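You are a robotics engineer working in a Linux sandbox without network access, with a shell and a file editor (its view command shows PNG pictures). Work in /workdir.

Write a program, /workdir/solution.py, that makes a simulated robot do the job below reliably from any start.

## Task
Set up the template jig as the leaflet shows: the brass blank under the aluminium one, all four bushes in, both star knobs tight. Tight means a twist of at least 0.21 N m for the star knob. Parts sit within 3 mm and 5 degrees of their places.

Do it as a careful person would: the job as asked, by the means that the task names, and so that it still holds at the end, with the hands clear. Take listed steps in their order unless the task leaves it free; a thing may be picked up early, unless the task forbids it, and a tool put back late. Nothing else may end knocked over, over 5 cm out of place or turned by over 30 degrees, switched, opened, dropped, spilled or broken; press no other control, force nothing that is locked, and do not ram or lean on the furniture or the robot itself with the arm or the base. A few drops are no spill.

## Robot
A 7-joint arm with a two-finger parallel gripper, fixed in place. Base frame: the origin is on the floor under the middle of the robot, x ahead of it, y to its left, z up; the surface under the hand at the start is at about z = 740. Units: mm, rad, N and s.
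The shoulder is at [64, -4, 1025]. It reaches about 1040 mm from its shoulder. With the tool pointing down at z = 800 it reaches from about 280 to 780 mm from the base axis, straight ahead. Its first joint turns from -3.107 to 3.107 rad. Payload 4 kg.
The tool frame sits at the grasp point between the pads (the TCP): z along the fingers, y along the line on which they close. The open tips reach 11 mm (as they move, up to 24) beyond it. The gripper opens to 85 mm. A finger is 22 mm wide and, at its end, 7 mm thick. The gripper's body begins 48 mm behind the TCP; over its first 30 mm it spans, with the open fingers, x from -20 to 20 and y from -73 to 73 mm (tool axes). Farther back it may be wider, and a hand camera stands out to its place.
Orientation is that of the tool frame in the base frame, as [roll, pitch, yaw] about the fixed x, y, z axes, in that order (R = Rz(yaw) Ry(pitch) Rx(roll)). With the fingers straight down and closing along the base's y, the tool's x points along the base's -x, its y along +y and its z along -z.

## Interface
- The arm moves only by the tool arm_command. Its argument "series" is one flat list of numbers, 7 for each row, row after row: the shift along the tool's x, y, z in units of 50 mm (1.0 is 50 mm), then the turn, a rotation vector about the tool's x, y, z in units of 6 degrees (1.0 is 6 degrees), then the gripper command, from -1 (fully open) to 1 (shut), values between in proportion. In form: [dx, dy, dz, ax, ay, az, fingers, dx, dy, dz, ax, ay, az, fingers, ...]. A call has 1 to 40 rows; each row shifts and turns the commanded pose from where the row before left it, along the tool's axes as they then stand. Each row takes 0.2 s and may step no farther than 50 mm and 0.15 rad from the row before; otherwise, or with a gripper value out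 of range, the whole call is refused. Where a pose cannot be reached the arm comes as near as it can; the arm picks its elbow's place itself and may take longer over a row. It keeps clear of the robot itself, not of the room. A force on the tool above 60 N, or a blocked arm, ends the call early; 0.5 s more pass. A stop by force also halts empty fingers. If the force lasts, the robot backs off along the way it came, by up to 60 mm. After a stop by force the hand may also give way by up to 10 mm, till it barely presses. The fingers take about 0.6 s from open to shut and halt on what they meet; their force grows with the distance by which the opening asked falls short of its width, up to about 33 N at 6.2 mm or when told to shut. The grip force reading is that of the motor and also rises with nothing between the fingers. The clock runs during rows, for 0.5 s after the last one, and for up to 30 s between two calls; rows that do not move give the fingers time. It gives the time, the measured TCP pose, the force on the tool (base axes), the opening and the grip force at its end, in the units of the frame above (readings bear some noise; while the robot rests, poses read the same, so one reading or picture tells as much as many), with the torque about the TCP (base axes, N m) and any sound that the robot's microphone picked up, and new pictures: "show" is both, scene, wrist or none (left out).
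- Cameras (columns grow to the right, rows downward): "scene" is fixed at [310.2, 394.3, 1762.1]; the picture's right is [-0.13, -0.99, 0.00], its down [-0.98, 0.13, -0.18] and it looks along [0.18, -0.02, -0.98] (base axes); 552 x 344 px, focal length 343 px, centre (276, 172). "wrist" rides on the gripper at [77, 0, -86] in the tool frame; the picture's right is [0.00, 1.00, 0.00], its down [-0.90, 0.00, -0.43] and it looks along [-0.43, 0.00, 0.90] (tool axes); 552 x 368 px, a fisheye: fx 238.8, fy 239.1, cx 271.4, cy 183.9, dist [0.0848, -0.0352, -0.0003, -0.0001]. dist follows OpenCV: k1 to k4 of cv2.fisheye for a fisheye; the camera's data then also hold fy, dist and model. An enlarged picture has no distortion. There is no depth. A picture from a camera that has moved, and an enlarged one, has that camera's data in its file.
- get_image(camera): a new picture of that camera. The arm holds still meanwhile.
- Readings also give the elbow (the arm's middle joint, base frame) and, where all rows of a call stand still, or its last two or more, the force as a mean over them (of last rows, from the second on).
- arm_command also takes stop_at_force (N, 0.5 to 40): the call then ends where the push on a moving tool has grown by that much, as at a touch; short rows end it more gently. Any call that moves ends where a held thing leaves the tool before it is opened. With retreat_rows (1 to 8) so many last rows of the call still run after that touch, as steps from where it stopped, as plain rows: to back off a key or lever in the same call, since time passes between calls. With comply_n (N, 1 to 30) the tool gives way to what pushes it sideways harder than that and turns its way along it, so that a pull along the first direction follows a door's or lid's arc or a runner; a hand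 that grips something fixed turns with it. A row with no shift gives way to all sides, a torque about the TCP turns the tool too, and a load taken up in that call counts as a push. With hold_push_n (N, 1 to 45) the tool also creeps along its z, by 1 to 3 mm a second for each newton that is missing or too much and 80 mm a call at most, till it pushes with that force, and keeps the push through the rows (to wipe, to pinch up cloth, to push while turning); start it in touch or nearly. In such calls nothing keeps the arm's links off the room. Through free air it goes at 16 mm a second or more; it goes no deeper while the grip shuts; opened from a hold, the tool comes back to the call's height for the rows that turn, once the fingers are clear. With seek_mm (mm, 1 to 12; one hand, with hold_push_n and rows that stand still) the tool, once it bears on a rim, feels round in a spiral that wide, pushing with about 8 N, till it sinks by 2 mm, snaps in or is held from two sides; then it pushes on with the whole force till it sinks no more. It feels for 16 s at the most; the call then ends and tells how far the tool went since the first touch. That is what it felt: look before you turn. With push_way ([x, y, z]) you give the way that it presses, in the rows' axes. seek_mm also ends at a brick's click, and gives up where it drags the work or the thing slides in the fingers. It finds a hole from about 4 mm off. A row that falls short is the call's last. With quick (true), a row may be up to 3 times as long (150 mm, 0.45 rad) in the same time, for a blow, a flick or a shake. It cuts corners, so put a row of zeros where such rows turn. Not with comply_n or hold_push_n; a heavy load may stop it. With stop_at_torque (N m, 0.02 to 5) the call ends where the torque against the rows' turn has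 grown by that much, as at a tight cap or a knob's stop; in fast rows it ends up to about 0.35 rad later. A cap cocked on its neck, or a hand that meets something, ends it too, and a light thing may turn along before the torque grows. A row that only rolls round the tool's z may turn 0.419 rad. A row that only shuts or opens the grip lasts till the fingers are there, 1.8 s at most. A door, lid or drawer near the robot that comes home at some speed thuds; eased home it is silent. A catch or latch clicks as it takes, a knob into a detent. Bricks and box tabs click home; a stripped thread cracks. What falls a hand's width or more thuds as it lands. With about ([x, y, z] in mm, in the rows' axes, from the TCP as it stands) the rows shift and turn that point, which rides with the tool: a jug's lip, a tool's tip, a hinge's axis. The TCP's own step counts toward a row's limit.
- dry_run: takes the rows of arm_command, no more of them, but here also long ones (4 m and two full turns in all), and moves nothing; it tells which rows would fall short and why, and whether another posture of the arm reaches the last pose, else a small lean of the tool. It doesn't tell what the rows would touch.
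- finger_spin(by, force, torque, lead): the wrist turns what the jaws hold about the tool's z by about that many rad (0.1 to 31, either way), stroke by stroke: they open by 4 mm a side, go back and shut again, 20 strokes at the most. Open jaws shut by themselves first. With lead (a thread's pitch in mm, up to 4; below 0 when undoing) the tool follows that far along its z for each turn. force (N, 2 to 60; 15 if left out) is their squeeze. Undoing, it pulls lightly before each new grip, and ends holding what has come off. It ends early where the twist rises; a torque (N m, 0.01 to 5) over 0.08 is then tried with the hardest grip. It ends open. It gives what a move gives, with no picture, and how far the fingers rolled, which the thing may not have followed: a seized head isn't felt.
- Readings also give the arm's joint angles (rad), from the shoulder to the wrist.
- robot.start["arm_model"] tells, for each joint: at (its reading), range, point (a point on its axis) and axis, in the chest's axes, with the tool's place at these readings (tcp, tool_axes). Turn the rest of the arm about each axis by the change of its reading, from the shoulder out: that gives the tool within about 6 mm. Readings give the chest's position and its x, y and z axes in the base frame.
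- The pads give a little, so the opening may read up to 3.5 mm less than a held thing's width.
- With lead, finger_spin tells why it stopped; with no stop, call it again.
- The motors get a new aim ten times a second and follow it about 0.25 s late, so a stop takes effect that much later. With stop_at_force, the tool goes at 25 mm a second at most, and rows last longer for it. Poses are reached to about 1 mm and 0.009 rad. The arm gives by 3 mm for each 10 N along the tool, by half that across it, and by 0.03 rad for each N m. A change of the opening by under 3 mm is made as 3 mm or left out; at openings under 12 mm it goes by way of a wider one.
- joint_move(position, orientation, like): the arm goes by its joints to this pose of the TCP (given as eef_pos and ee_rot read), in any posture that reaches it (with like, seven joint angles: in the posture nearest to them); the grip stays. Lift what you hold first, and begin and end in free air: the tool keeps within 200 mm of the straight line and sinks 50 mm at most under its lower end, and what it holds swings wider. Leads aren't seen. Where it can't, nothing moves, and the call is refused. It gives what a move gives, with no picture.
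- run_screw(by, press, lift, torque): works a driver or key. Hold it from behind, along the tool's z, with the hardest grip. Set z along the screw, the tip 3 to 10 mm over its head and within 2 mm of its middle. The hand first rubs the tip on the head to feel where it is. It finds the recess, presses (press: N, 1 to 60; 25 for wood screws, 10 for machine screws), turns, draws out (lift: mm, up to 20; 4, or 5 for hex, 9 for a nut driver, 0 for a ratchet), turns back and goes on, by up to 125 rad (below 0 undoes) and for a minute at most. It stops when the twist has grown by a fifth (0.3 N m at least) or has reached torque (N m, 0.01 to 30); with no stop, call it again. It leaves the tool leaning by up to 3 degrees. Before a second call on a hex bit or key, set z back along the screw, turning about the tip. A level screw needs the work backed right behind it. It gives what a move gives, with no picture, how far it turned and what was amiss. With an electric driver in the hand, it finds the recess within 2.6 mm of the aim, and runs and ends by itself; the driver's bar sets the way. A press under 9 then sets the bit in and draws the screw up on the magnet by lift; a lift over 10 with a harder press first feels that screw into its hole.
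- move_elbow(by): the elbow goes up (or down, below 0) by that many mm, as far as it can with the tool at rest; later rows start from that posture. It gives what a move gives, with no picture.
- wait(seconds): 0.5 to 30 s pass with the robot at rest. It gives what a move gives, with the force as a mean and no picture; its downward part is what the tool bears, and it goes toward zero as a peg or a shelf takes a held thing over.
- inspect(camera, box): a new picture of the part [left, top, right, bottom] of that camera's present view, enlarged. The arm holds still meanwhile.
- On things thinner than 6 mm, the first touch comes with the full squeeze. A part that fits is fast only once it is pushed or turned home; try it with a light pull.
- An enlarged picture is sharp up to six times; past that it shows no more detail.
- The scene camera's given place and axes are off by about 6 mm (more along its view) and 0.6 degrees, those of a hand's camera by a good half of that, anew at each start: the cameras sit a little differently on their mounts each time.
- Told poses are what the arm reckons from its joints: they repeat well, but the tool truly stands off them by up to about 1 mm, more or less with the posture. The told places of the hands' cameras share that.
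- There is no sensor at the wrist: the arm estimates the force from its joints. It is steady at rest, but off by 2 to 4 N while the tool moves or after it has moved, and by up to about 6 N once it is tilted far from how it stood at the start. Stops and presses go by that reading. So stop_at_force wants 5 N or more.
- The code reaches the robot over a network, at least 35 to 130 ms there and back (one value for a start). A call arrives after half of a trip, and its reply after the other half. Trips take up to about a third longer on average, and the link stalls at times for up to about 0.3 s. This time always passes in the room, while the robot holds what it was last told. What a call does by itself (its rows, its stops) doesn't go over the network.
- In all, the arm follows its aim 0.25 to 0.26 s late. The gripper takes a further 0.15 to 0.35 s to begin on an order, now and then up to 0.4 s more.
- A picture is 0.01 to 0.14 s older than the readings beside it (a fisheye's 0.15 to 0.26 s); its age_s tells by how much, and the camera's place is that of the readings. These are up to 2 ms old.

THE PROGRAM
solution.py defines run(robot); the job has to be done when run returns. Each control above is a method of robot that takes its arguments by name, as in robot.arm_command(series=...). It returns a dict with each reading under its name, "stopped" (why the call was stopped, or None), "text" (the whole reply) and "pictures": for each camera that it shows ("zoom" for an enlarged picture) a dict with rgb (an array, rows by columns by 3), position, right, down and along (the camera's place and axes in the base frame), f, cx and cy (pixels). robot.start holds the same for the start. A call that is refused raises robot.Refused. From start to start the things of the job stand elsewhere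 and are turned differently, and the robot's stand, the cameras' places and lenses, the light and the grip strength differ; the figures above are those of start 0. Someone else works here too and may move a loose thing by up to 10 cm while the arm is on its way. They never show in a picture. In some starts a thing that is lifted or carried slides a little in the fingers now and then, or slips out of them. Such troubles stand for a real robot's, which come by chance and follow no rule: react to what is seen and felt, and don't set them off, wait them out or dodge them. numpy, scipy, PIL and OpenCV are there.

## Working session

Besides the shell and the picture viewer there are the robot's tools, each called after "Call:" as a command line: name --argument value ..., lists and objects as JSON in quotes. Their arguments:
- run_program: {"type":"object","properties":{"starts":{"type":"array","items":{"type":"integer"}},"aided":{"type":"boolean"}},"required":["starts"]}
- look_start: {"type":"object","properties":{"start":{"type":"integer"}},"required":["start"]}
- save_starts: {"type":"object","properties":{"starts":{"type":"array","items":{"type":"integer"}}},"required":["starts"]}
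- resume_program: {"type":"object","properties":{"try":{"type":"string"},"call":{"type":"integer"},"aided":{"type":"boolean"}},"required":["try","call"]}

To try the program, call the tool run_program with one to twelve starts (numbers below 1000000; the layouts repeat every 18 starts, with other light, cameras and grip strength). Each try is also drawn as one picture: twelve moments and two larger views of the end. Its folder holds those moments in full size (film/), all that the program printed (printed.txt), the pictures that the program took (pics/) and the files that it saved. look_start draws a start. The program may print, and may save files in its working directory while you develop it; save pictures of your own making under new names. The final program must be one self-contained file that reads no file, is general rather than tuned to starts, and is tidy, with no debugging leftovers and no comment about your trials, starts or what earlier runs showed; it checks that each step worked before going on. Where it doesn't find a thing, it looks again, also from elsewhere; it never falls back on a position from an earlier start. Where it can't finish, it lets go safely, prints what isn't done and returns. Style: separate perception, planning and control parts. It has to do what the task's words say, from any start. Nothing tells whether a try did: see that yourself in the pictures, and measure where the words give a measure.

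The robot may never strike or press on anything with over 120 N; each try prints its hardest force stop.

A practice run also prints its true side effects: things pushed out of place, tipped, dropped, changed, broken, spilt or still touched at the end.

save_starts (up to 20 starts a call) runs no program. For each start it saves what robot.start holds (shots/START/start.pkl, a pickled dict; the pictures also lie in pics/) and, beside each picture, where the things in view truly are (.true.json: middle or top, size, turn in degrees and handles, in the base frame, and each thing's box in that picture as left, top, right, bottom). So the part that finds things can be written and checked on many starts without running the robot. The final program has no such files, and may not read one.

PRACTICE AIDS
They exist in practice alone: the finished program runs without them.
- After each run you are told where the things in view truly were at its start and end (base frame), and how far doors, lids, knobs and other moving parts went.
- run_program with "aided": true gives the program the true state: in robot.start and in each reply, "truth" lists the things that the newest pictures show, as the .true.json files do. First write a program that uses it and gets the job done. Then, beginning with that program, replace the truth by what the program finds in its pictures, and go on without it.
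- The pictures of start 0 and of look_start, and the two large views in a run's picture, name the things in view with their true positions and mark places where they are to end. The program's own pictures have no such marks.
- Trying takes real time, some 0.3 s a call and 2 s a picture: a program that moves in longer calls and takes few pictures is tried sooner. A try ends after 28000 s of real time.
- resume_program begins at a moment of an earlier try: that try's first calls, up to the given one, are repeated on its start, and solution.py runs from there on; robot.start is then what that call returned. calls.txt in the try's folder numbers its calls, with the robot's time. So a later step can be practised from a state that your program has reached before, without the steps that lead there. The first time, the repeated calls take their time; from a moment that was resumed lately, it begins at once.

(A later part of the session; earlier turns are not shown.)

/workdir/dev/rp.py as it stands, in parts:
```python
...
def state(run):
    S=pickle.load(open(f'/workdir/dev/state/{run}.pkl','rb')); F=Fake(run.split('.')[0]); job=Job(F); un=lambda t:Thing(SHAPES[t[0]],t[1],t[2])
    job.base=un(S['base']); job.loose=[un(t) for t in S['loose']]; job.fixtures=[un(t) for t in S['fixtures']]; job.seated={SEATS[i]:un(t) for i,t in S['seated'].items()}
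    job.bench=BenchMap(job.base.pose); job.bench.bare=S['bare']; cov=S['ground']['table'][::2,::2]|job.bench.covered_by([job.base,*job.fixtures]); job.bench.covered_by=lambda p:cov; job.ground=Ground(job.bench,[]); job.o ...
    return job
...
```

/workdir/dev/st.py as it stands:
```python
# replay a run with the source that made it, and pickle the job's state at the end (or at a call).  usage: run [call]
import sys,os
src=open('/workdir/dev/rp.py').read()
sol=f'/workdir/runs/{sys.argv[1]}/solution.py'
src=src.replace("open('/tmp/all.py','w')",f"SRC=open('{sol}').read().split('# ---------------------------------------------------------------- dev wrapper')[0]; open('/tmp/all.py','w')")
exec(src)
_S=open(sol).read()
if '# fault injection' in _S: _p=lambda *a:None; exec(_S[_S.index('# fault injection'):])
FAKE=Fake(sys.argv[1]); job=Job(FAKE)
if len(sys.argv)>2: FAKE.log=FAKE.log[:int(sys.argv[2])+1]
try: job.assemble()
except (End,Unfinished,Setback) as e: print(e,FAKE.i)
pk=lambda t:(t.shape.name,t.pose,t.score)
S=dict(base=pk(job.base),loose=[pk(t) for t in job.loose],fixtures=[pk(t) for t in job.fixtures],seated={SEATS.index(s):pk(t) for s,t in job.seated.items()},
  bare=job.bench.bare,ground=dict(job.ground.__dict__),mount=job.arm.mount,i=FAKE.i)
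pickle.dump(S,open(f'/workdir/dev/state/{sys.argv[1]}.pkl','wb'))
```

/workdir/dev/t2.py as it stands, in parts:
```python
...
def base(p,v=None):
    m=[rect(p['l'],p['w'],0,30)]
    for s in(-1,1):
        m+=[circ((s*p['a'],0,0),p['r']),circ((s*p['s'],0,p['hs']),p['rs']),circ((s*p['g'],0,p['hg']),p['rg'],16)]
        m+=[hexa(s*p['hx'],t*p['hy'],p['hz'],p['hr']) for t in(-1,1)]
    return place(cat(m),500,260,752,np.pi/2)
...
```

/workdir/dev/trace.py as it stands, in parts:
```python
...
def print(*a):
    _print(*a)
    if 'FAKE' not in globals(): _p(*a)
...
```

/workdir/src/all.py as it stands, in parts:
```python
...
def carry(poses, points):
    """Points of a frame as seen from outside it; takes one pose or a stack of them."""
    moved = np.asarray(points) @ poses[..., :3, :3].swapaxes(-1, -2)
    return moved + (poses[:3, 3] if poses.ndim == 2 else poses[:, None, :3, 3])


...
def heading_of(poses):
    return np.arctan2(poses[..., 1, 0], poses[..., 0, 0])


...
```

Call:
run_program --starts '[145,146,147,148,149,150,151,152]'

```text
start 145: the program ran to its end; ended at 1465 s after 492 calls; force stops 0; side effects: none; picture: runs/053_start145/film.png
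truly, at the start (base frame, mm): locating pin middle [522.0, -541.0, 766.0], turned 180.0 degrees; locating pin middle [478.0, -541.0, 766.0], turned 180.0 degrees; brown backing board middle [190.0, -658.0, 755.0], turned 180.0 degrees; brass blank middle [5.0, -486.0, 753.0], turned 180.0 degrees; long aluminium blank middle [5.0, -658.0, 753.0], turned 180.0 degrees; red drill template middle [5.0, -572.0, 756.0], turned 180.0 degrees; large drill bush middle [583.0, -511.0, 749.0], turned 15.0 degrees; small drill bush middle [155.0, -383.0, 749.0], turned 108.0 degrees; small drill bush middle [210.0, -380.0, 749.0], turned -7.0 degrees; large drill bush middle [502.0, -589.0, 749.0], turned 89.0 degrees; blue heel spacer middle [539.0, -447.0, 750.0], turned 172.0 degrees; strap clamp middle [465.0, -427.0, 745.0], turned -114.0 degrees; blue heel spacer middle [387.0, -397.0, 750.0], turned 39.0 degrees; strap clamp middle [274.0, -401.0, 745.0], turned 35.0 degrees; star knob middle [178.0, -594.0, 754.0], turned 70.0 degrees; star knob middle [302.0, -670.0, 754.0], turned 81.0 degrees
truly, at the end (base frame, mm): locating pin middle [313.0, -501.0, 767.0], turned 169.0 degrees; locating pin middle [207.0, -502.0, 767.0], turned 147.0 degrees; brass blank middle [260.0, -502.0, 763.0], turned -180.0 degrees; long aluminium blank middle [260.0, -501.0, 766.0], turned -180.0 degrees; red drill template middle [260.0, -502.0, 772.0], turned -180.0 degrees; large drill bush middle [294.0, -502.0, 777.0], turned 111.0 degrees; small drill bush middle [250.0, -502.0, 777.0], turned 109.0 degrees; small drill bush middle [271.0, -502.0, 777.0], turned -14.0 degrees; large drill bush middle [226.0, -502.0, 777.0], turned 166.0 degrees; blue heel spacer middle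 [386.0, -500.0, 766.0], turned -141.0 degrees; strap clamp middle [360.0, -501.0, 781.0], turned 0.0 degrees; strap clamp middle [160.0, -501.0, 781.0], turned 180.0 degrees; star knob middle [160.0, -501.0, 801.0], turned 15.0 degrees; star knob middle [360.0, -501.0, 801.0], turned 137.0 degrees; brass thumb nut middle [-130.0, -569.0, 746.0], turned -90.0 degrees
Trying again: the locating pin slipped out of the fingers.
Trying again: the brass blank slipped out of the fingers.
Trying again: the small bush slipped out of the fingers.
Trying again: the small bush slipped out of the fingers.
Trying again: the large bush slipped out of the fingers.
Trying again: the large bush slipped out of the fingers.
Trying again: the heel spacer slipped out of the fingers.
Trying again: the heel spacer slipped out of the fingers.
Trying again: the star knob slipped out of the fingers.
The jig is set up and both knobs are tight.
calls 493 real 1377 cpu 236

start 146: the program ran to its end; ended at 1397 s after 433 calls; force stops 0; side effects: none; picture: runs/053_start146/film.png
truly, at the start (base frame, mm): locating pin middle [522.0, -491.0, 766.0], turned 180.0 degrees; locating pin middle [478.0, -491.0, 766.0], turned 180.0 degrees; brown backing board middle [190.0, -608.0, 755.0], turned 180.0 degrees; brass blank middle [5.0, -436.0, 753.0], turned 180.0 degrees; long aluminium blank middle [5.0, -608.0, 753.0], turned 180.0 degrees; red drill template middle [5.0, -522.0, 756.0], turned 180.0 degrees; large drill bush middle [383.0, -361.0, 749.0], turned -144.0 degrees; small drill bush middle [548.0, -650.0, 749.0], turned -147.0 degrees; small drill bush middle [318.0, -631.0, 749.0], turned -99.0 degrees; large drill bush middle [591.0, -500.0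, 749.0], turned 167.0 degrees; blue heel spacer middle [578.0, -583.0, 750.0], turned 73.0 degrees; strap clamp middle [393.0, -649.0, 745.0], turned -19.0 degrees; blue heel spacer middle [586.0, -355.0, 750.0], turned 159.0 degrees; strap clamp middle [494.0, -579.0, 745.0], turned 27.0 degrees; star knob middle [263.0, -313.0, 754.0], turned 43.0 degrees; star knob middle [390.0, -253.0, 754.0], turned 48.0 degrees
truly, at the end (base frame, mm): locating pin middle [313.0, -452.0, 767.0], turned 169.0 degrees; locating pin middle [207.0, -452.0, 767.0], turned 169.0 degrees; brass blank middle [260.0, -451.0, 763.0], turned -180.0 degrees; long aluminium blank middle [261.0, -452.0, 766.0], turned -180.0 degrees; red drill template middle [261.0, -452.0, 772.0], turned -180.0 degrees; large drill bush middle [227.0, -453.0, 777.0], turned -142.0 degrees; small drill bush middle [272.0, -453.0, 777.0], turned -118.0 degrees; small drill bush middle [249.0, -453.0, 777.0], turned -97.0 degrees; large drill bush middle [295.0, -453.0, 777.0], turned -51.0 degrees; blue heel spacer middle [385.0, -451.0, 766.0], turned 118.0 degrees; strap clamp middle [159.0, -451.0, 781.0], turned -180.0 degrees; strap clamp middle [359.0, -452.0, 781.0], turned 0.0 degrees; star knob middle [160.0, -451.0, 801.0], turned 14.0 degrees; star knob middle [360.0, -451.0, 801.0], turned 17.0 degrees; brass thumb nut middle [-130.0, -519.0, 746.0], turned -90.0 degrees; template jig leaflet middle [292.0, -818.0, 873.0], turned 178.0 degrees
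Trying again: the locating pin slipped out of the fingers.
Trying again: the backing board slipped out of the fingers.
Trying again: the backing board had to be pushed into the open.
Trying again: the brass blank slipped out of the fingers.
Trying again: the drill template slipped out of the fingers.
Trying again: the large bush is not where it was seen.
Trying again: the heel spacer slipped out of the fingers.
Trying again: the strap clamp slipped out of the fingers.
The jig is set up and both knobs are tight.
calls 434 real 1359 cpu 262

start 147: the program ran to its end; ended at 820 s after 360 calls; force stops 0; side effects: none; picture: runs/053_start147/film.png
truly, at the start (base frame, mm): locating pin middle [572.0, -491.0, 766.0], turned 180.0 degrees; locating pin middle [528.0, -491.0, 766.0], turned 180.0 degrees; brown backing board middle [240.0, -608.0, 755.0], turned 180.0 degrees; brass blank middle [55.0, -439.0, 753.0], turned 179.0 degrees; long aluminium blank middle [55.0, -608.0, 753.0], turned 180.0 degrees; red drill template middle [55.0, -522.0, 756.0], turned 180.0 degrees; large drill bush middle [450.0, -645.0, 749.0], turned 89.0 degrees; small drill bush middle [275.0, -366.0, 749.0], turned -122.0 degrees; small drill bush middle [211.0, -319.0, 749.0], turned 25.0 degrees; large drill bush middle [455.0, -558.0, 749.0], turned 4.0 degrees; blue heel spacer middle [639.0, -501.0, 750.0], turned 22.0 degrees; strap clamp middle [373.0, -609.0, 745.0], turned 168.0 degrees; blue heel spacer middle [528.0, -529.0, 750.0], turned -3.0 degrees; strap clamp middle [385.0, -344.0, 745.0], turned 166.0 degrees; star knob middle [333.0, -506.0, 754.0], turned 75.0 degrees; star knob middle [589.0, -277.0, 754.0], turned 40.0 degrees
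truly, at the end (base frame, mm): locating pin middle [362.0, -452.0, 767.0], turned -169.0 degrees; locating pin middle [257.0, -452.0, 767.0], turned -179.0 degrees; brown backing board middle [310.0, -452.0, 759.0], turned -180.0 degrees; brass blank middle [309.0, -452.0, 763.0], turned 180.0 degrees; long aluminium blank middle [310.0, -452.0, 766.0], turned -180.0 degrees; red drill template middle [309.0, -452.0, 772.0], turned -180.0 degrees; large drill bush middle [344.0, -452.0, 777.0], turned 150.0 degrees; small drill bush middle [320.0, -451.0, 777.0], turned 103.0 degrees; small drill bush middle [298.0, -452.0, 777.0], turned 22.0 degrees; large drill bush middle [276.0, -452.0, 777.0], turned 14.0 degrees; blue heel spacer middle [435.0, -451.0, 766.0], turned 14.0 degrees; strap clamp middle [210.0, -452.0, 781.0], turned 180.0 degrees; blue heel spacer middle [184.0, -451.0, 766.0], turned 58.0 degrees; strap clamp middle [348.0, -366.0, 745.0], turned 166.0 degrees; star knob middle [333.0, -506.0, 754.0], turned 75.0 degrees; star knob middle [589.0, -277.0, 754.0], turned 40.0 degrees
Trying again: the brass blank slipped out of the fingers.
Trying again: the fingers did not close on the small bush.
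Trying again: the small bush is not where it was seen.
Trying again: the large bush slipped out of the fingers.
Trying again: the large bush slipped out of the fingers.
Trying again: the large bush slipped out of the fingers.
Trying again: the heel spacer slipped out of the fingers.
Trying again: the heel spacer slipped out of the fingers.
Trying again: the strap clamp slipped out of the fingers.
Stopping: the strap clamp lies where the hand cannot get at it.
Not done: strap clamp not in place; star knob not in place; star knob not in place; star knob not tight; star knob not tight
calls 361 real 918 cpu 212

start 148: the program ran to its end; ended at 1727 s after 591 calls; force stops 0; side effects: none; picture: runs/053_start148/film.png
truly, at the start (base frame, mm): locating pin middle [541.0, 522.0, 766.0], turned -90.0 degrees; locating pin middle [541.0, 478.0, 766.0], turned -90.0 degrees; brown backing board middle [658.0, 190.0, 755.0], turned -90.0 degrees; brass blank middle [486.0, 5.0, 753.0], turned -90.0 degrees; long aluminium blank middle [658.0, 5.0, 753.0], turned -90.0 degrees; red drill template middle [572.0, 5.0, 756.0], turned -90.0 degrees; large drill bush middle [627.0, 495.0, 749.0], turned 40.0 degrees; small drill bush middle [404.0, 306.0, 749.0], turned 70.0 degrees; small drill bush middle [355.0, 349.0, 749.0], turned 30.0 degrees; large drill bush middle [632.0, 422.0, 749.0], turned -75.0 degrees; blue heel spacer middle [629.0, 306.0, 750.0], turned 173.0 degrees; strap clamp middle [386.0, 442.0, 745.0], turned -170.0 degrees; blue heel spacer middle [675.0, 548.0, 750.0], turned -149.0 degrees; strap clamp middle [451.0, 553.0, 745.0], turned -43.0 degrees; star knob middle [538.0, 590.0, 754.0], turned 100.0 degrees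; star knob middle [375.0, 516.0, 754.0], turned 62.0 degrees
truly, at the end (base frame, mm): locating pin middle [501.0, 313.0, 766.0], turned -107.0 degrees; locating pin middle [501.0, 207.0, 767.0], turned -88.0 degrees; brown backing board middle [501.0, 260.0, 759.0], turned -90.0 degrees; brass blank middle [501.0, 260.0, 763.0], turned -90.0 degrees; long aluminium blank middle [501.0, 261.0, 766.0], turned -90.0 degrees; red drill template middle [501.0, 260.0, 772.0], turned -90.0 degrees; large drill bush middle [501.0, 294.0, 777.0], turned 166.0 degrees; small drill bush middle [501.0, 271.0, 777.0], turned 150.0 degrees; small drill bush middle [501.0, 249.0, 777.0], turned 31.0 degrees; large drill bush middle [501.0, 226.0, 777.0], turned -54.0 degrees; strap clamp middle [501.0, 160.0, 781.0], turned -90.0 degrees; blue heel spacer middle [501.0, 386.0, 766.0], turned -103.0 degrees; strap clamp middle [502.0, 360.0, 781.0], turned 90.0 degrees; star knob middle [501.0, 360.0, 801.0], turned 105.0 degrees; star knob middle [501.0, 160.0, 801.0], turned -11.0 degrees; brass thumb nut middle [569.0, -130.0, 746.0], turned 0.0 degrees
Trying again: the locating pin slipped out of the fingers.
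Trying again: the aluminium blank slipped out of the fingers.
Trying again: the aluminium blank had to be pushed into the open.
Trying again: a heel spacer had to be taken out of the way.
Trying again: the aluminium blank had to be pushed into the open.
Trying again: a large bush had to be taken out of the way.
Trying again: the aluminium blank had to be pushed into the open.
Trying again: the aluminium blank had to be pushed into the open.
Trying again: the aluminium blank had to be pushed into the open.
Trying again: the drill template slipped out of the fingers.
Trying again: the small bush slipped out of the fingers.
Trying again: the large bush slipped out of the fingers.
Trying again: the large bush slipped out of the fingers.
Trying again: the heel spacer slipped out of the fingers.
Trying again: the strap clamp slipped out of the fingers.
The jig is set up and both knobs are tight.
calls 592 real 1718 cpu 418

start 149: the program ran to its end; ended at 1640 s after 530 calls; force stops 0; side effects: none; picture: runs/053_start149/film.png
truly, at the start (base frame, mm): locating pin middle [541.0, 522.0, 766.0], turned -90.0 degrees; locating pin middle [541.0, 478.0, 766.0], turned -90.0 degrees; brown backing board middle [658.0, 190.0, 755.0], turned -90.0 degrees; brass blank middle [486.0, 5.0, 753.0], turned -90.0 degrees; long aluminium blank middle [658.0, 5.0, 753.0], turned -90.0 degrees; red drill template middle [572.0, 5.0, 756.0], turned -90.0 degrees; large drill bush middle [418.0, 397.0, 749.0], turned -110.0 degrees; small drill bush middle [590.0, 425.0, 749.0], turned 21.0 degrees; small drill bush middle [605.0, 363.0, 749.0], turned -14.0 degrees; large drill bush middle [321.0, 542.0, 749.0], turned -10.0 degrees; blue heel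 spacer middle [410.0, 173.0, 750.0], turned 2.0 degrees; strap clamp middle [656.0, 339.0, 745.0], turned -109.0 degrees; blue heel spacer middle [637.0, 493.0, 750.0], turned 76.0 degrees; strap clamp middle [709.0, 559.0, 745.0], turned 116.0 degrees; star knob middle [591.0, 518.0, 754.0], turned -91.0 degrees; star knob middle [391.0, 495.0, 754.0], turned -155.0 degrees
truly, at the end (base frame, mm): locating pin middle [501.0, 313.0, 767.0], turned -90.0 degrees; locating pin middle [501.0, 207.0, 767.0], turned -125.0 degrees; brown backing board middle [501.0, 260.0, 759.0], turned -90.0 degrees; brass blank middle [502.0, 260.0, 763.0], turned -90.0 degrees; long aluminium blank middle [501.0, 259.0, 766.0], turned -90.0 degrees; red drill template middle [502.0, 259.0, 772.0], turned -90.0 degrees; large drill bush middle [502.0, 225.0, 777.0], turned -110.0 degrees; small drill bush middle [502.0, 271.0, 777.0], turned 14.0 degrees; small drill bush middle [502.0, 248.0, 777.0], turned -14.0 degrees; large drill bush middle [502.0, 294.0, 777.0], turned 15.0 degrees; blue heel spacer middle [501.0, 135.0, 766.0], turned 10.0 degrees; strap clamp middle [501.0, 160.0, 781.0], turned -90.0 degrees; blue heel spacer middle [501.0, 386.0, 766.0], turned 129.0 degrees; strap clamp middle [502.0, 360.0, 781.0], turned 90.0 degrees; star knob middle [501.0, 360.0, 801.0], turned -77.0 degrees; star knob middle [501.0, 160.0, 801.0], turned 167.0 degrees
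Trying again: the locating pin slipped out of the fingers.
Trying again: the backing board slipped out of the fingers.
Trying again: the aluminium blank slipped out of the fingers.
Trying again: the aluminium blank had to be pushed into the open.
Trying again: a strap clamp had to be taken out of the way.
Trying again: the aluminium blank had to be pushed into the open.
Trying again: the small bush slipped out of the fingers.
Trying again: the large bush slipped out of the fingers.
Trying again: the heel spacer slipped out of the fingers.
Trying again: the heel spacer slipped out of the fingers.
Trying again: the strap clamp slipped out of the fingers.
Trying again: the strap clamp slipped out of the fingers.
Trying again: the star knob is not where it was seen.
Trying again: the star knob did not stay as it was put.
The jig is set up and both knobs are tight.
calls 531 real 1644 cpu 380

start 150: the program ran to its end; ended at 1649 s after 512 calls; force stops 0; side effects: none; picture: runs/053_start150/film.png
truly, at the start (base frame, mm): locating pin middle [528.0, -541.0, 766.0], turned 180.0 degrees; brown backing board middle [240.0, -658.0, 755.0], turned 180.0 degrees; brass blank middle [55.0, -486.0, 753.0], turned 180.0 degrees; long aluminium blank middle [55.0, -658.0, 753.0], turned 180.0 degrees; red drill template middle [55.0, -572.0, 756.0], turned 180.0 degrees; large drill bush middle [335.0, -327.0, 749.0], turned 180.0 degrees; small drill bush middle [188.0, -272.0, 749.0], turned 140.0 degrees; small drill bush middle [253.0, -421.0, 749.0], turned -49.0 degrees; large drill bush middle [436.0, -399.0, 749.0], turned 83.0 degrees; blue heel spacer middle [479.0, -685.0, 750.0], turned 141.0 degrees; strap clamp middle [279.0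, -583.0, 745.0], turned -50.0 degrees; blue heel spacer middle [380.0, -631.0, 750.0], turned -102.0 degrees; strap clamp middle [485.0, -597.0, 745.0], turned -131.0 degrees; star knob middle [406.0, -314.0, 754.0], turned -142.0 degrees; star knob middle [573.0, -426.0, 754.0], turned -131.0 degrees
truly, at the end (base frame, mm): locating pin middle [363.0, -501.0, 767.0], turned -167.0 degrees; locating pin middle [257.0, -501.0, 767.0], turned -159.0 degrees; brown backing board middle [310.0, -501.0, 759.0], turned -180.0 degrees; brass blank middle [310.0, -501.0, 763.0], turned -179.0 degrees; long aluminium blank middle [310.0, -501.0, 766.0], turned -180.0 degrees; red drill template middle [310.0, -502.0, 772.0], turned -180.0 degrees; large drill bush middle [344.0, -502.0, 777.0], turned -180.0 degrees; small drill bush middle [321.0, -502.0, 777.0], turned 81.0 degrees; small drill bush middle [299.0, -502.0, 777.0], turned -47.0 degrees; large drill bush middle [276.0, -502.0, 777.0], turned 103.0 degrees; blue heel spacer middle [435.0, -501.0, 766.0], turned 173.0 degrees; strap clamp middle [210.0, -501.0, 781.0], turned -179.0 degrees; strap clamp middle [410.0, -502.0, 781.0], turned 1.0 degrees; star knob middle [210.0, -501.0, 801.0], turned -163.0 degrees; star knob middle [410.0, -501.0, 801.0], turned 138.0 degrees; brass thumb nut middle [-80.0, -569.0, 746.0], turned -90.0 degrees
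Trying again: the locating pin slipped out of the fingers.
Trying again: the locating pin slipped out of the fingers.
Trying again: a strap clamp had to be taken out of the way.
Trying again: the aluminium blank slipped out of the fingers.
Trying again: the large bush slipped out of the fingers.
Trying again: the strap clamp slipped out of the fingers.
Trying again: the strap clamp slipped out of the fingers.
Trying again: the star knob slipped out of the fingers.
The jig is set up and both knobs are tight.
calls 513 real 1651 cpu 403

start 151: the program ran to its end; ended at 1672 s after 541 calls; force stops 0; side effects: none; picture: runs/053_start151/film.png
truly, at the start (base frame, mm): locating pin middle [522.0, -541.0, 766.0], turned 180.0 degrees; locating pin middle [478.0, -541.0, 766.0], turned 180.0 degrees; brown backing board middle [190.0, -658.0, 755.0], turned -180.0 degrees; brass blank middle [4.0, -480.0, 753.0], turned 179.0 degrees; long aluminium blank middle [5.0, -658.0, 753.0], turned -180.0 degrees; red drill template middle [5.0, -572.0, 756.0], turned -180.0 degrees; large drill bush middle [122.0, -582.0, 749.0], turned 14.0 degrees; small drill bush middle [344.0, -612.0, 749.0], turned 128.0 degrees; small drill bush middle [21.0, -802.0, 749.0], turned -1.0 degrees; large drill bush middle [383.0, -367.0, 749.0], turned -70.0 degrees; blue heel spacer middle [490.0, -602.0, 750.0], turned 102.0 degrees; strap clamp middle [328.0, -667.0, 745.0], turned -19.0 degrees; blue heel spacer middle [331.0, -420.0, 750.0], turned -173.0 degrees; strap clamp middle [532.0, -669.0, 745.0], turned 78.0 degrees; star knob middle [571.0, -417.0, 754.0], turned -157.0 degrees; star knob middle [513.0, -365.0, 754.0], turned -11.0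 degrees
truly, at the end (base frame, mm): locating pin middle [313.0, -501.0, 767.0], turned 180.0 degrees; locating pin middle [207.0, -501.0, 766.0], turned 169.0 degrees; brown backing board middle [260.0, -501.0, 759.0], turned 180.0 degrees; brass blank middle [260.0, -501.0, 763.0], turned 180.0 degrees; long aluminium blank middle [260.0, -501.0, 766.0], turned 180.0 degrees; red drill template middle [260.0, -502.0, 772.0], turned 180.0 degrees; large drill bush middle [227.0, -501.0, 777.0], turned -27.0 degrees; small drill bush middle [250.0, -502.0, 777.0], turned 130.0 degrees; small drill bush middle [272.0, -502.0, 777.0], turned -111.0 degrees; large drill bush middle [295.0, -502.0, 777.0], turned 89.0 degrees; blue heel spacer middle [386.0, -500.0, 766.0], turned 176.0 degrees; strap clamp middle [160.0, -501.0, 781.0], turned -180.0 degrees; strap clamp middle [360.0, -501.0, 781.0], turned 0.0 degrees; star knob middle [360.0, -501.0, 801.0], turned -163.0 degrees; star knob middle [160.0, -501.0, 801.0], turned -108.0 degrees; brass thumb nut middle [-130.0, -569.0, 746.0], turned -90.0 degrees
Trying again: the locating pin slipped out of the fingers.
Trying again: the aluminium blank slipped out of the fingers.
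Trying again: the drill template slipped out of the fingers.
Trying again: the small bush slipped out of the fingers.
Trying again: the large bush slipped out of the fingers.
Trying again: the heel spacer slipped out of the fingers.
Trying again: the heel spacer slipped out of the fingers.
Trying again: the strap clamp slipped out of the fingers.
Trying again: the strap clamp did not stay as it was put.
Trying again: the star knob slipped out of the fingers.
The jig is set up and both knobs are tight.
calls 542 real 1715 cpu 413

start 152: the program ran to its end; ended at 1162 s after 480 calls; force stops 0; side effects: none; picture: runs/053_start152/film.png
truly, at the start (base frame, mm): locating pin middle [572.0, -491.0, 766.0], turned 180.0 degrees; locating pin middle [528.0, -491.0, 766.0], turned 180.0 degrees; brown backing board middle [240.0, -608.0, 755.0], turned 180.0 degrees; brass blank middle [55.0, -436.0, 753.0], turned 180.0 degrees; long aluminium blank middle [55.0, -608.0, 753.0], turned 180.0 degrees; red drill template middle [55.0, -522.0, 756.0], turned 180.0 degrees; large drill bush middle [565.0, -432.0, 749.0], turned -34.0 degrees; small drill bush middle [643.0, -486.0, 749.0], turned 149.0 degrees; small drill bush middle [299.0, -374.0, 749.0], turned 154.0 degrees; large drill bush middle [227.0, -370.0, 749.0], turned -103.0 degrees; blue heel spacer middle [544.0, -360.0, 750.0], turned 37.0 degrees; strap clamp middle [513.0, -588.0, 745.0], turned -126.0 degrees; blue heel spacer middle [413.0, -306.0, 750.0], turned -44.0 degrees; strap clamp middle [653.0, -554.0, 745.0], turned 168.0 degrees; star knob middle [603.0, -654.0, 754.0], turned -144.0 degrees; star knob middle [317.0, -285.0, 754.0], turned 147.0 degrees
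truly, at the end (base frame, mm): locating pin middle [363.0, -452.0, 767.0], turned 174.0 degrees; locating pin middle [257.0, -452.0, 767.0], turned 20.0 degrees; brown backing board middle [310.0, -451.0, 759.0], turned 180.0 degrees; brass blank middle [310.0, -451.0, 763.0], turned 180.0 degrees; long aluminium blank middle [310.0, -451.0, 766.0], turned 180.0 degrees; red drill template middle [310.0, -452.0, 772.0], turned 180.0 degrees; large drill bush middle [276.0, -452.0, 777.0], turned -36.0 degrees; small drill bush middle [321.0, -452.0, 777.0], turned 150.0 degrees; small drill bush middle [299.0, -452.0, 777.0], turned -44.0 degrees; large drill bush middle [344.0, -452.0, 777.0], turned -164.0 degrees; blue heel spacer middle [436.0, -451.0, 766.0], turned 45.0 degrees; strap clamp middle [473.0, -568.0, 745.0], turned -133.0 degrees; blue heel spacer middle [184.0, -451.0, 766.0], turned -29.0 degrees; strap clamp middle [209.0, -451.0, 781.0], turned 180.0 degrees; star knob middle [603.0, -654.0, 754.0], turned -144.0 degrees; star knob middle [317.0, -285.0, 754.0], turned 147.0 degrees
Trying again: the locating pin slipped out of the fingers.
Trying again: the aluminium blank slipped out of the fingers.
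Trying again: the drill template slipped out of the fingers.
Trying again: the small bush slipped out of the fingers.
Trying again: the large bush slipped out of the fingers.
Trying again: the large bush slipped out of the fingers.
Trying again: the heel spacer is not where it was seen.
Trying again: the heel spacer slipped out of the fingers.
Trying again: the heel spacer slipped out of the fingers.
Trying again: the strap clamp slipped out of the fingers.
Stopping: the strap clamp lies where the hand cannot get at it.
Not done: strap clamp not in place; star knob not in place; star knob not in place; star knob not tight; star knob not tight
calls 481 real 1346 cpu 356
```

```bash
cd /workdir; export OMP_NUM_THREADS=1; for n in 147 152; do tail -14 runs/053_start$n/trace.txt | cut -c1-170; echo; done; (python3 dev/st.py 053_start147 | tail -1) & (python3 dev/st.py 053_start152 | tail -1); wait
```

```text
#331 PICK strap clamp at [ 385.4  -344.05  744.31] tilt 0.0 cost 1.5 lean 0.0/0.0 play 6.0 short 0.0  sight 0.80
#339 DROP strap clamp 6 10 [ 285.4 -405.1  851. ]
#339 Trying again: the strap clamp slipped out of the fingers.
#341   overlook [ 285. -405.  749.] True
#341   searched strap clamp 90 LOST
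#343 PICK strap clamp at [ 372.46 -608.82  744.32] tilt 0.0 cost 1.5 lean 0.0/0.0 play 6.0 short 0.0  sight 0.80
#349   hand 0.78 off [ 0.38 -0.7  -0.09] [-0.  -0.2  0.3] guide 0.29 [ 0.02 -0.72]
#352   down [ 0.05 -0.15  0.75] of 32.2 F [-0.4, 0.6, 3.3] 
#356   back 0.81 off [-0.57 -0.73  0.51] [-0.   0.1 -0.3]
#358   overlook [ 285. -405.  749.] True
#358   searched strap clamp 90 LOST
#358 Stopping: the strap clamp lies where the hand cannot get at it.
#360 Not done: strap clamp not in place; star knob not in place; star knob not in place; star knob not tight; star knob not tight
#360 calls 361 real 918 cpu 212

#447 Trying again: the strap clamp slipped out of the fingers.
#449   overlook [ 413. -541.  750.] True
#456   examine strap clamp [ 386. -476.  787.] h0 -> none 0.26
#456   searched strap clamp 90 LOST
#458 PICK strap clamp at [ 653.58 -554.52  744.75] tilt 0.0 cost 7.0 lean 24.0/24.0 play 6.0 short 0.0  sight 0.83
#464   hand 0.73 off [-0.74 -0.21  0.44] [-0.  -0.1 -0. ] guide 0.52 [ 0.24 -0.26]
#466   down [0.03 0.09 0.12] of 32.2 F [-2.4, 1.6, 4.4] 
#470   back 0.80 off [-0.26  0.23  0.1 ] [0.  0.  0.1]
#472   overlook [ 413. -541.  750.] True
#478   examine strap clamp [ 390. -475.  779.] h0 -> none 0.39
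#478   searched strap clamp 90 LOST
#478 Stopping: the strap clamp lies where the hand cannot get at it.
#480 Not done: strap clamp not in place; star knob not in place; star knob not in place; star knob not tight; star knob not tight
#480 calls 481 real 1346 cpu 356

the strap clamp lies where the hand cannot get at it 358
the strap clamp lies where the hand cannot get at it 478
```

```bash
cd /workdir; export OMP_NUM_THREADS=1; grep -h "survey" runs/0{35,38,43,45,50,53}_*/trace.txt | awk '{n=0; s=""; for(i=3;i<=NF;i++){} ; print}' | python3 -c "
import sys,re,collections
for l in sys.stdin:
    it=re.findall(r'([a-z ]{4,5}):(\d\.\d+)',l); c=collections.Counter(a.strip() for a,b in it)
    exp={'backi':1,'brass':1,'alumi':1,'drill':1,'large':2,'small':2,'heel':2,'strap':2,'star':2,'locat':2,'pin h':1}
    odd={k:[b for a,b in it if a.strip()==k] for k in c if k in exp and c[k]!=exp[k]}; odd.update({k:[] for k in exp if k not in c})
    if odd: print(odd)
"; grep -h survey runs/053_start147/trace.txt runs/053_start152/trace.txt; cat > /tmp/v.py <<'E'
exec(open('/workdir/dev/rp.py').read())
for r in ('053_start147','053_start152'):
    job=state(r)
    for t in job.loose: print(r,t.shape.name,t.middle,carry(inv(job.base.pose),t.middle),round(t.score,2),np.degrees(heading_of(t.pose)).round())
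E
python3 /tmp/v.py
```

```text
{'strap': ['0.81', '0.73', '0.55']}
{'star': ['0.65']}
{'small': ['0.76', '0.73', '0.52'], 'large': []}
{'strap': ['0.79', '0.67', '0.55']}
{'strap': ['0.73', '0.56', '0.55']}
#31 survey brass:0.84 alumi:0.85 drill:0.83 backi:0.79 small:0.79 strap:0.79 heel :0.75 small:0.72 heel :0.68 large:0.68 large:0.67 strap:0.67 star :0.64 star :0.63 strap:0.55 locat:0.48 locat:0.48 thumb:0.72 pin h:0.48
#31 survey brass:0.84 alumi:0.87 drill:0.85 small:0.82 backi:0.80 heel :0.74 strap:0.73 small:0.70 heel :0.69 star :0.69 star :0.65 large:0.64 large:0.63 strap:0.56 strap:0.55 locat:0.49 locat:0.49 thumb:0.76 pin h:0.49
053_start147 star knob [ 589.39 -278.62  753.28] [-277.85 -176.6    14.31] 0.64 40.0
053_start147 star knob [ 329.8  -507.09  753.21] [-21.05  54.99  14.23] 0.63 15.0
053_start147 strap clamp [ 110.65 -733.15  743.93] [195.35 283.68   4.96] 0.55 -6.0
053_start152 star knob [ 603.86 -654.13  754.08] [-293.02  203.19   14.27] 0.69 36.0
053_start152 star knob [ 318.1  -285.44  754.24] [  -7.64 -165.8    14.42] 0.65 27.0
053_start152 strap clamp [  19.21 -764.81  744.84] [291.75 313.25   5.03] 0.55 -170.0
```

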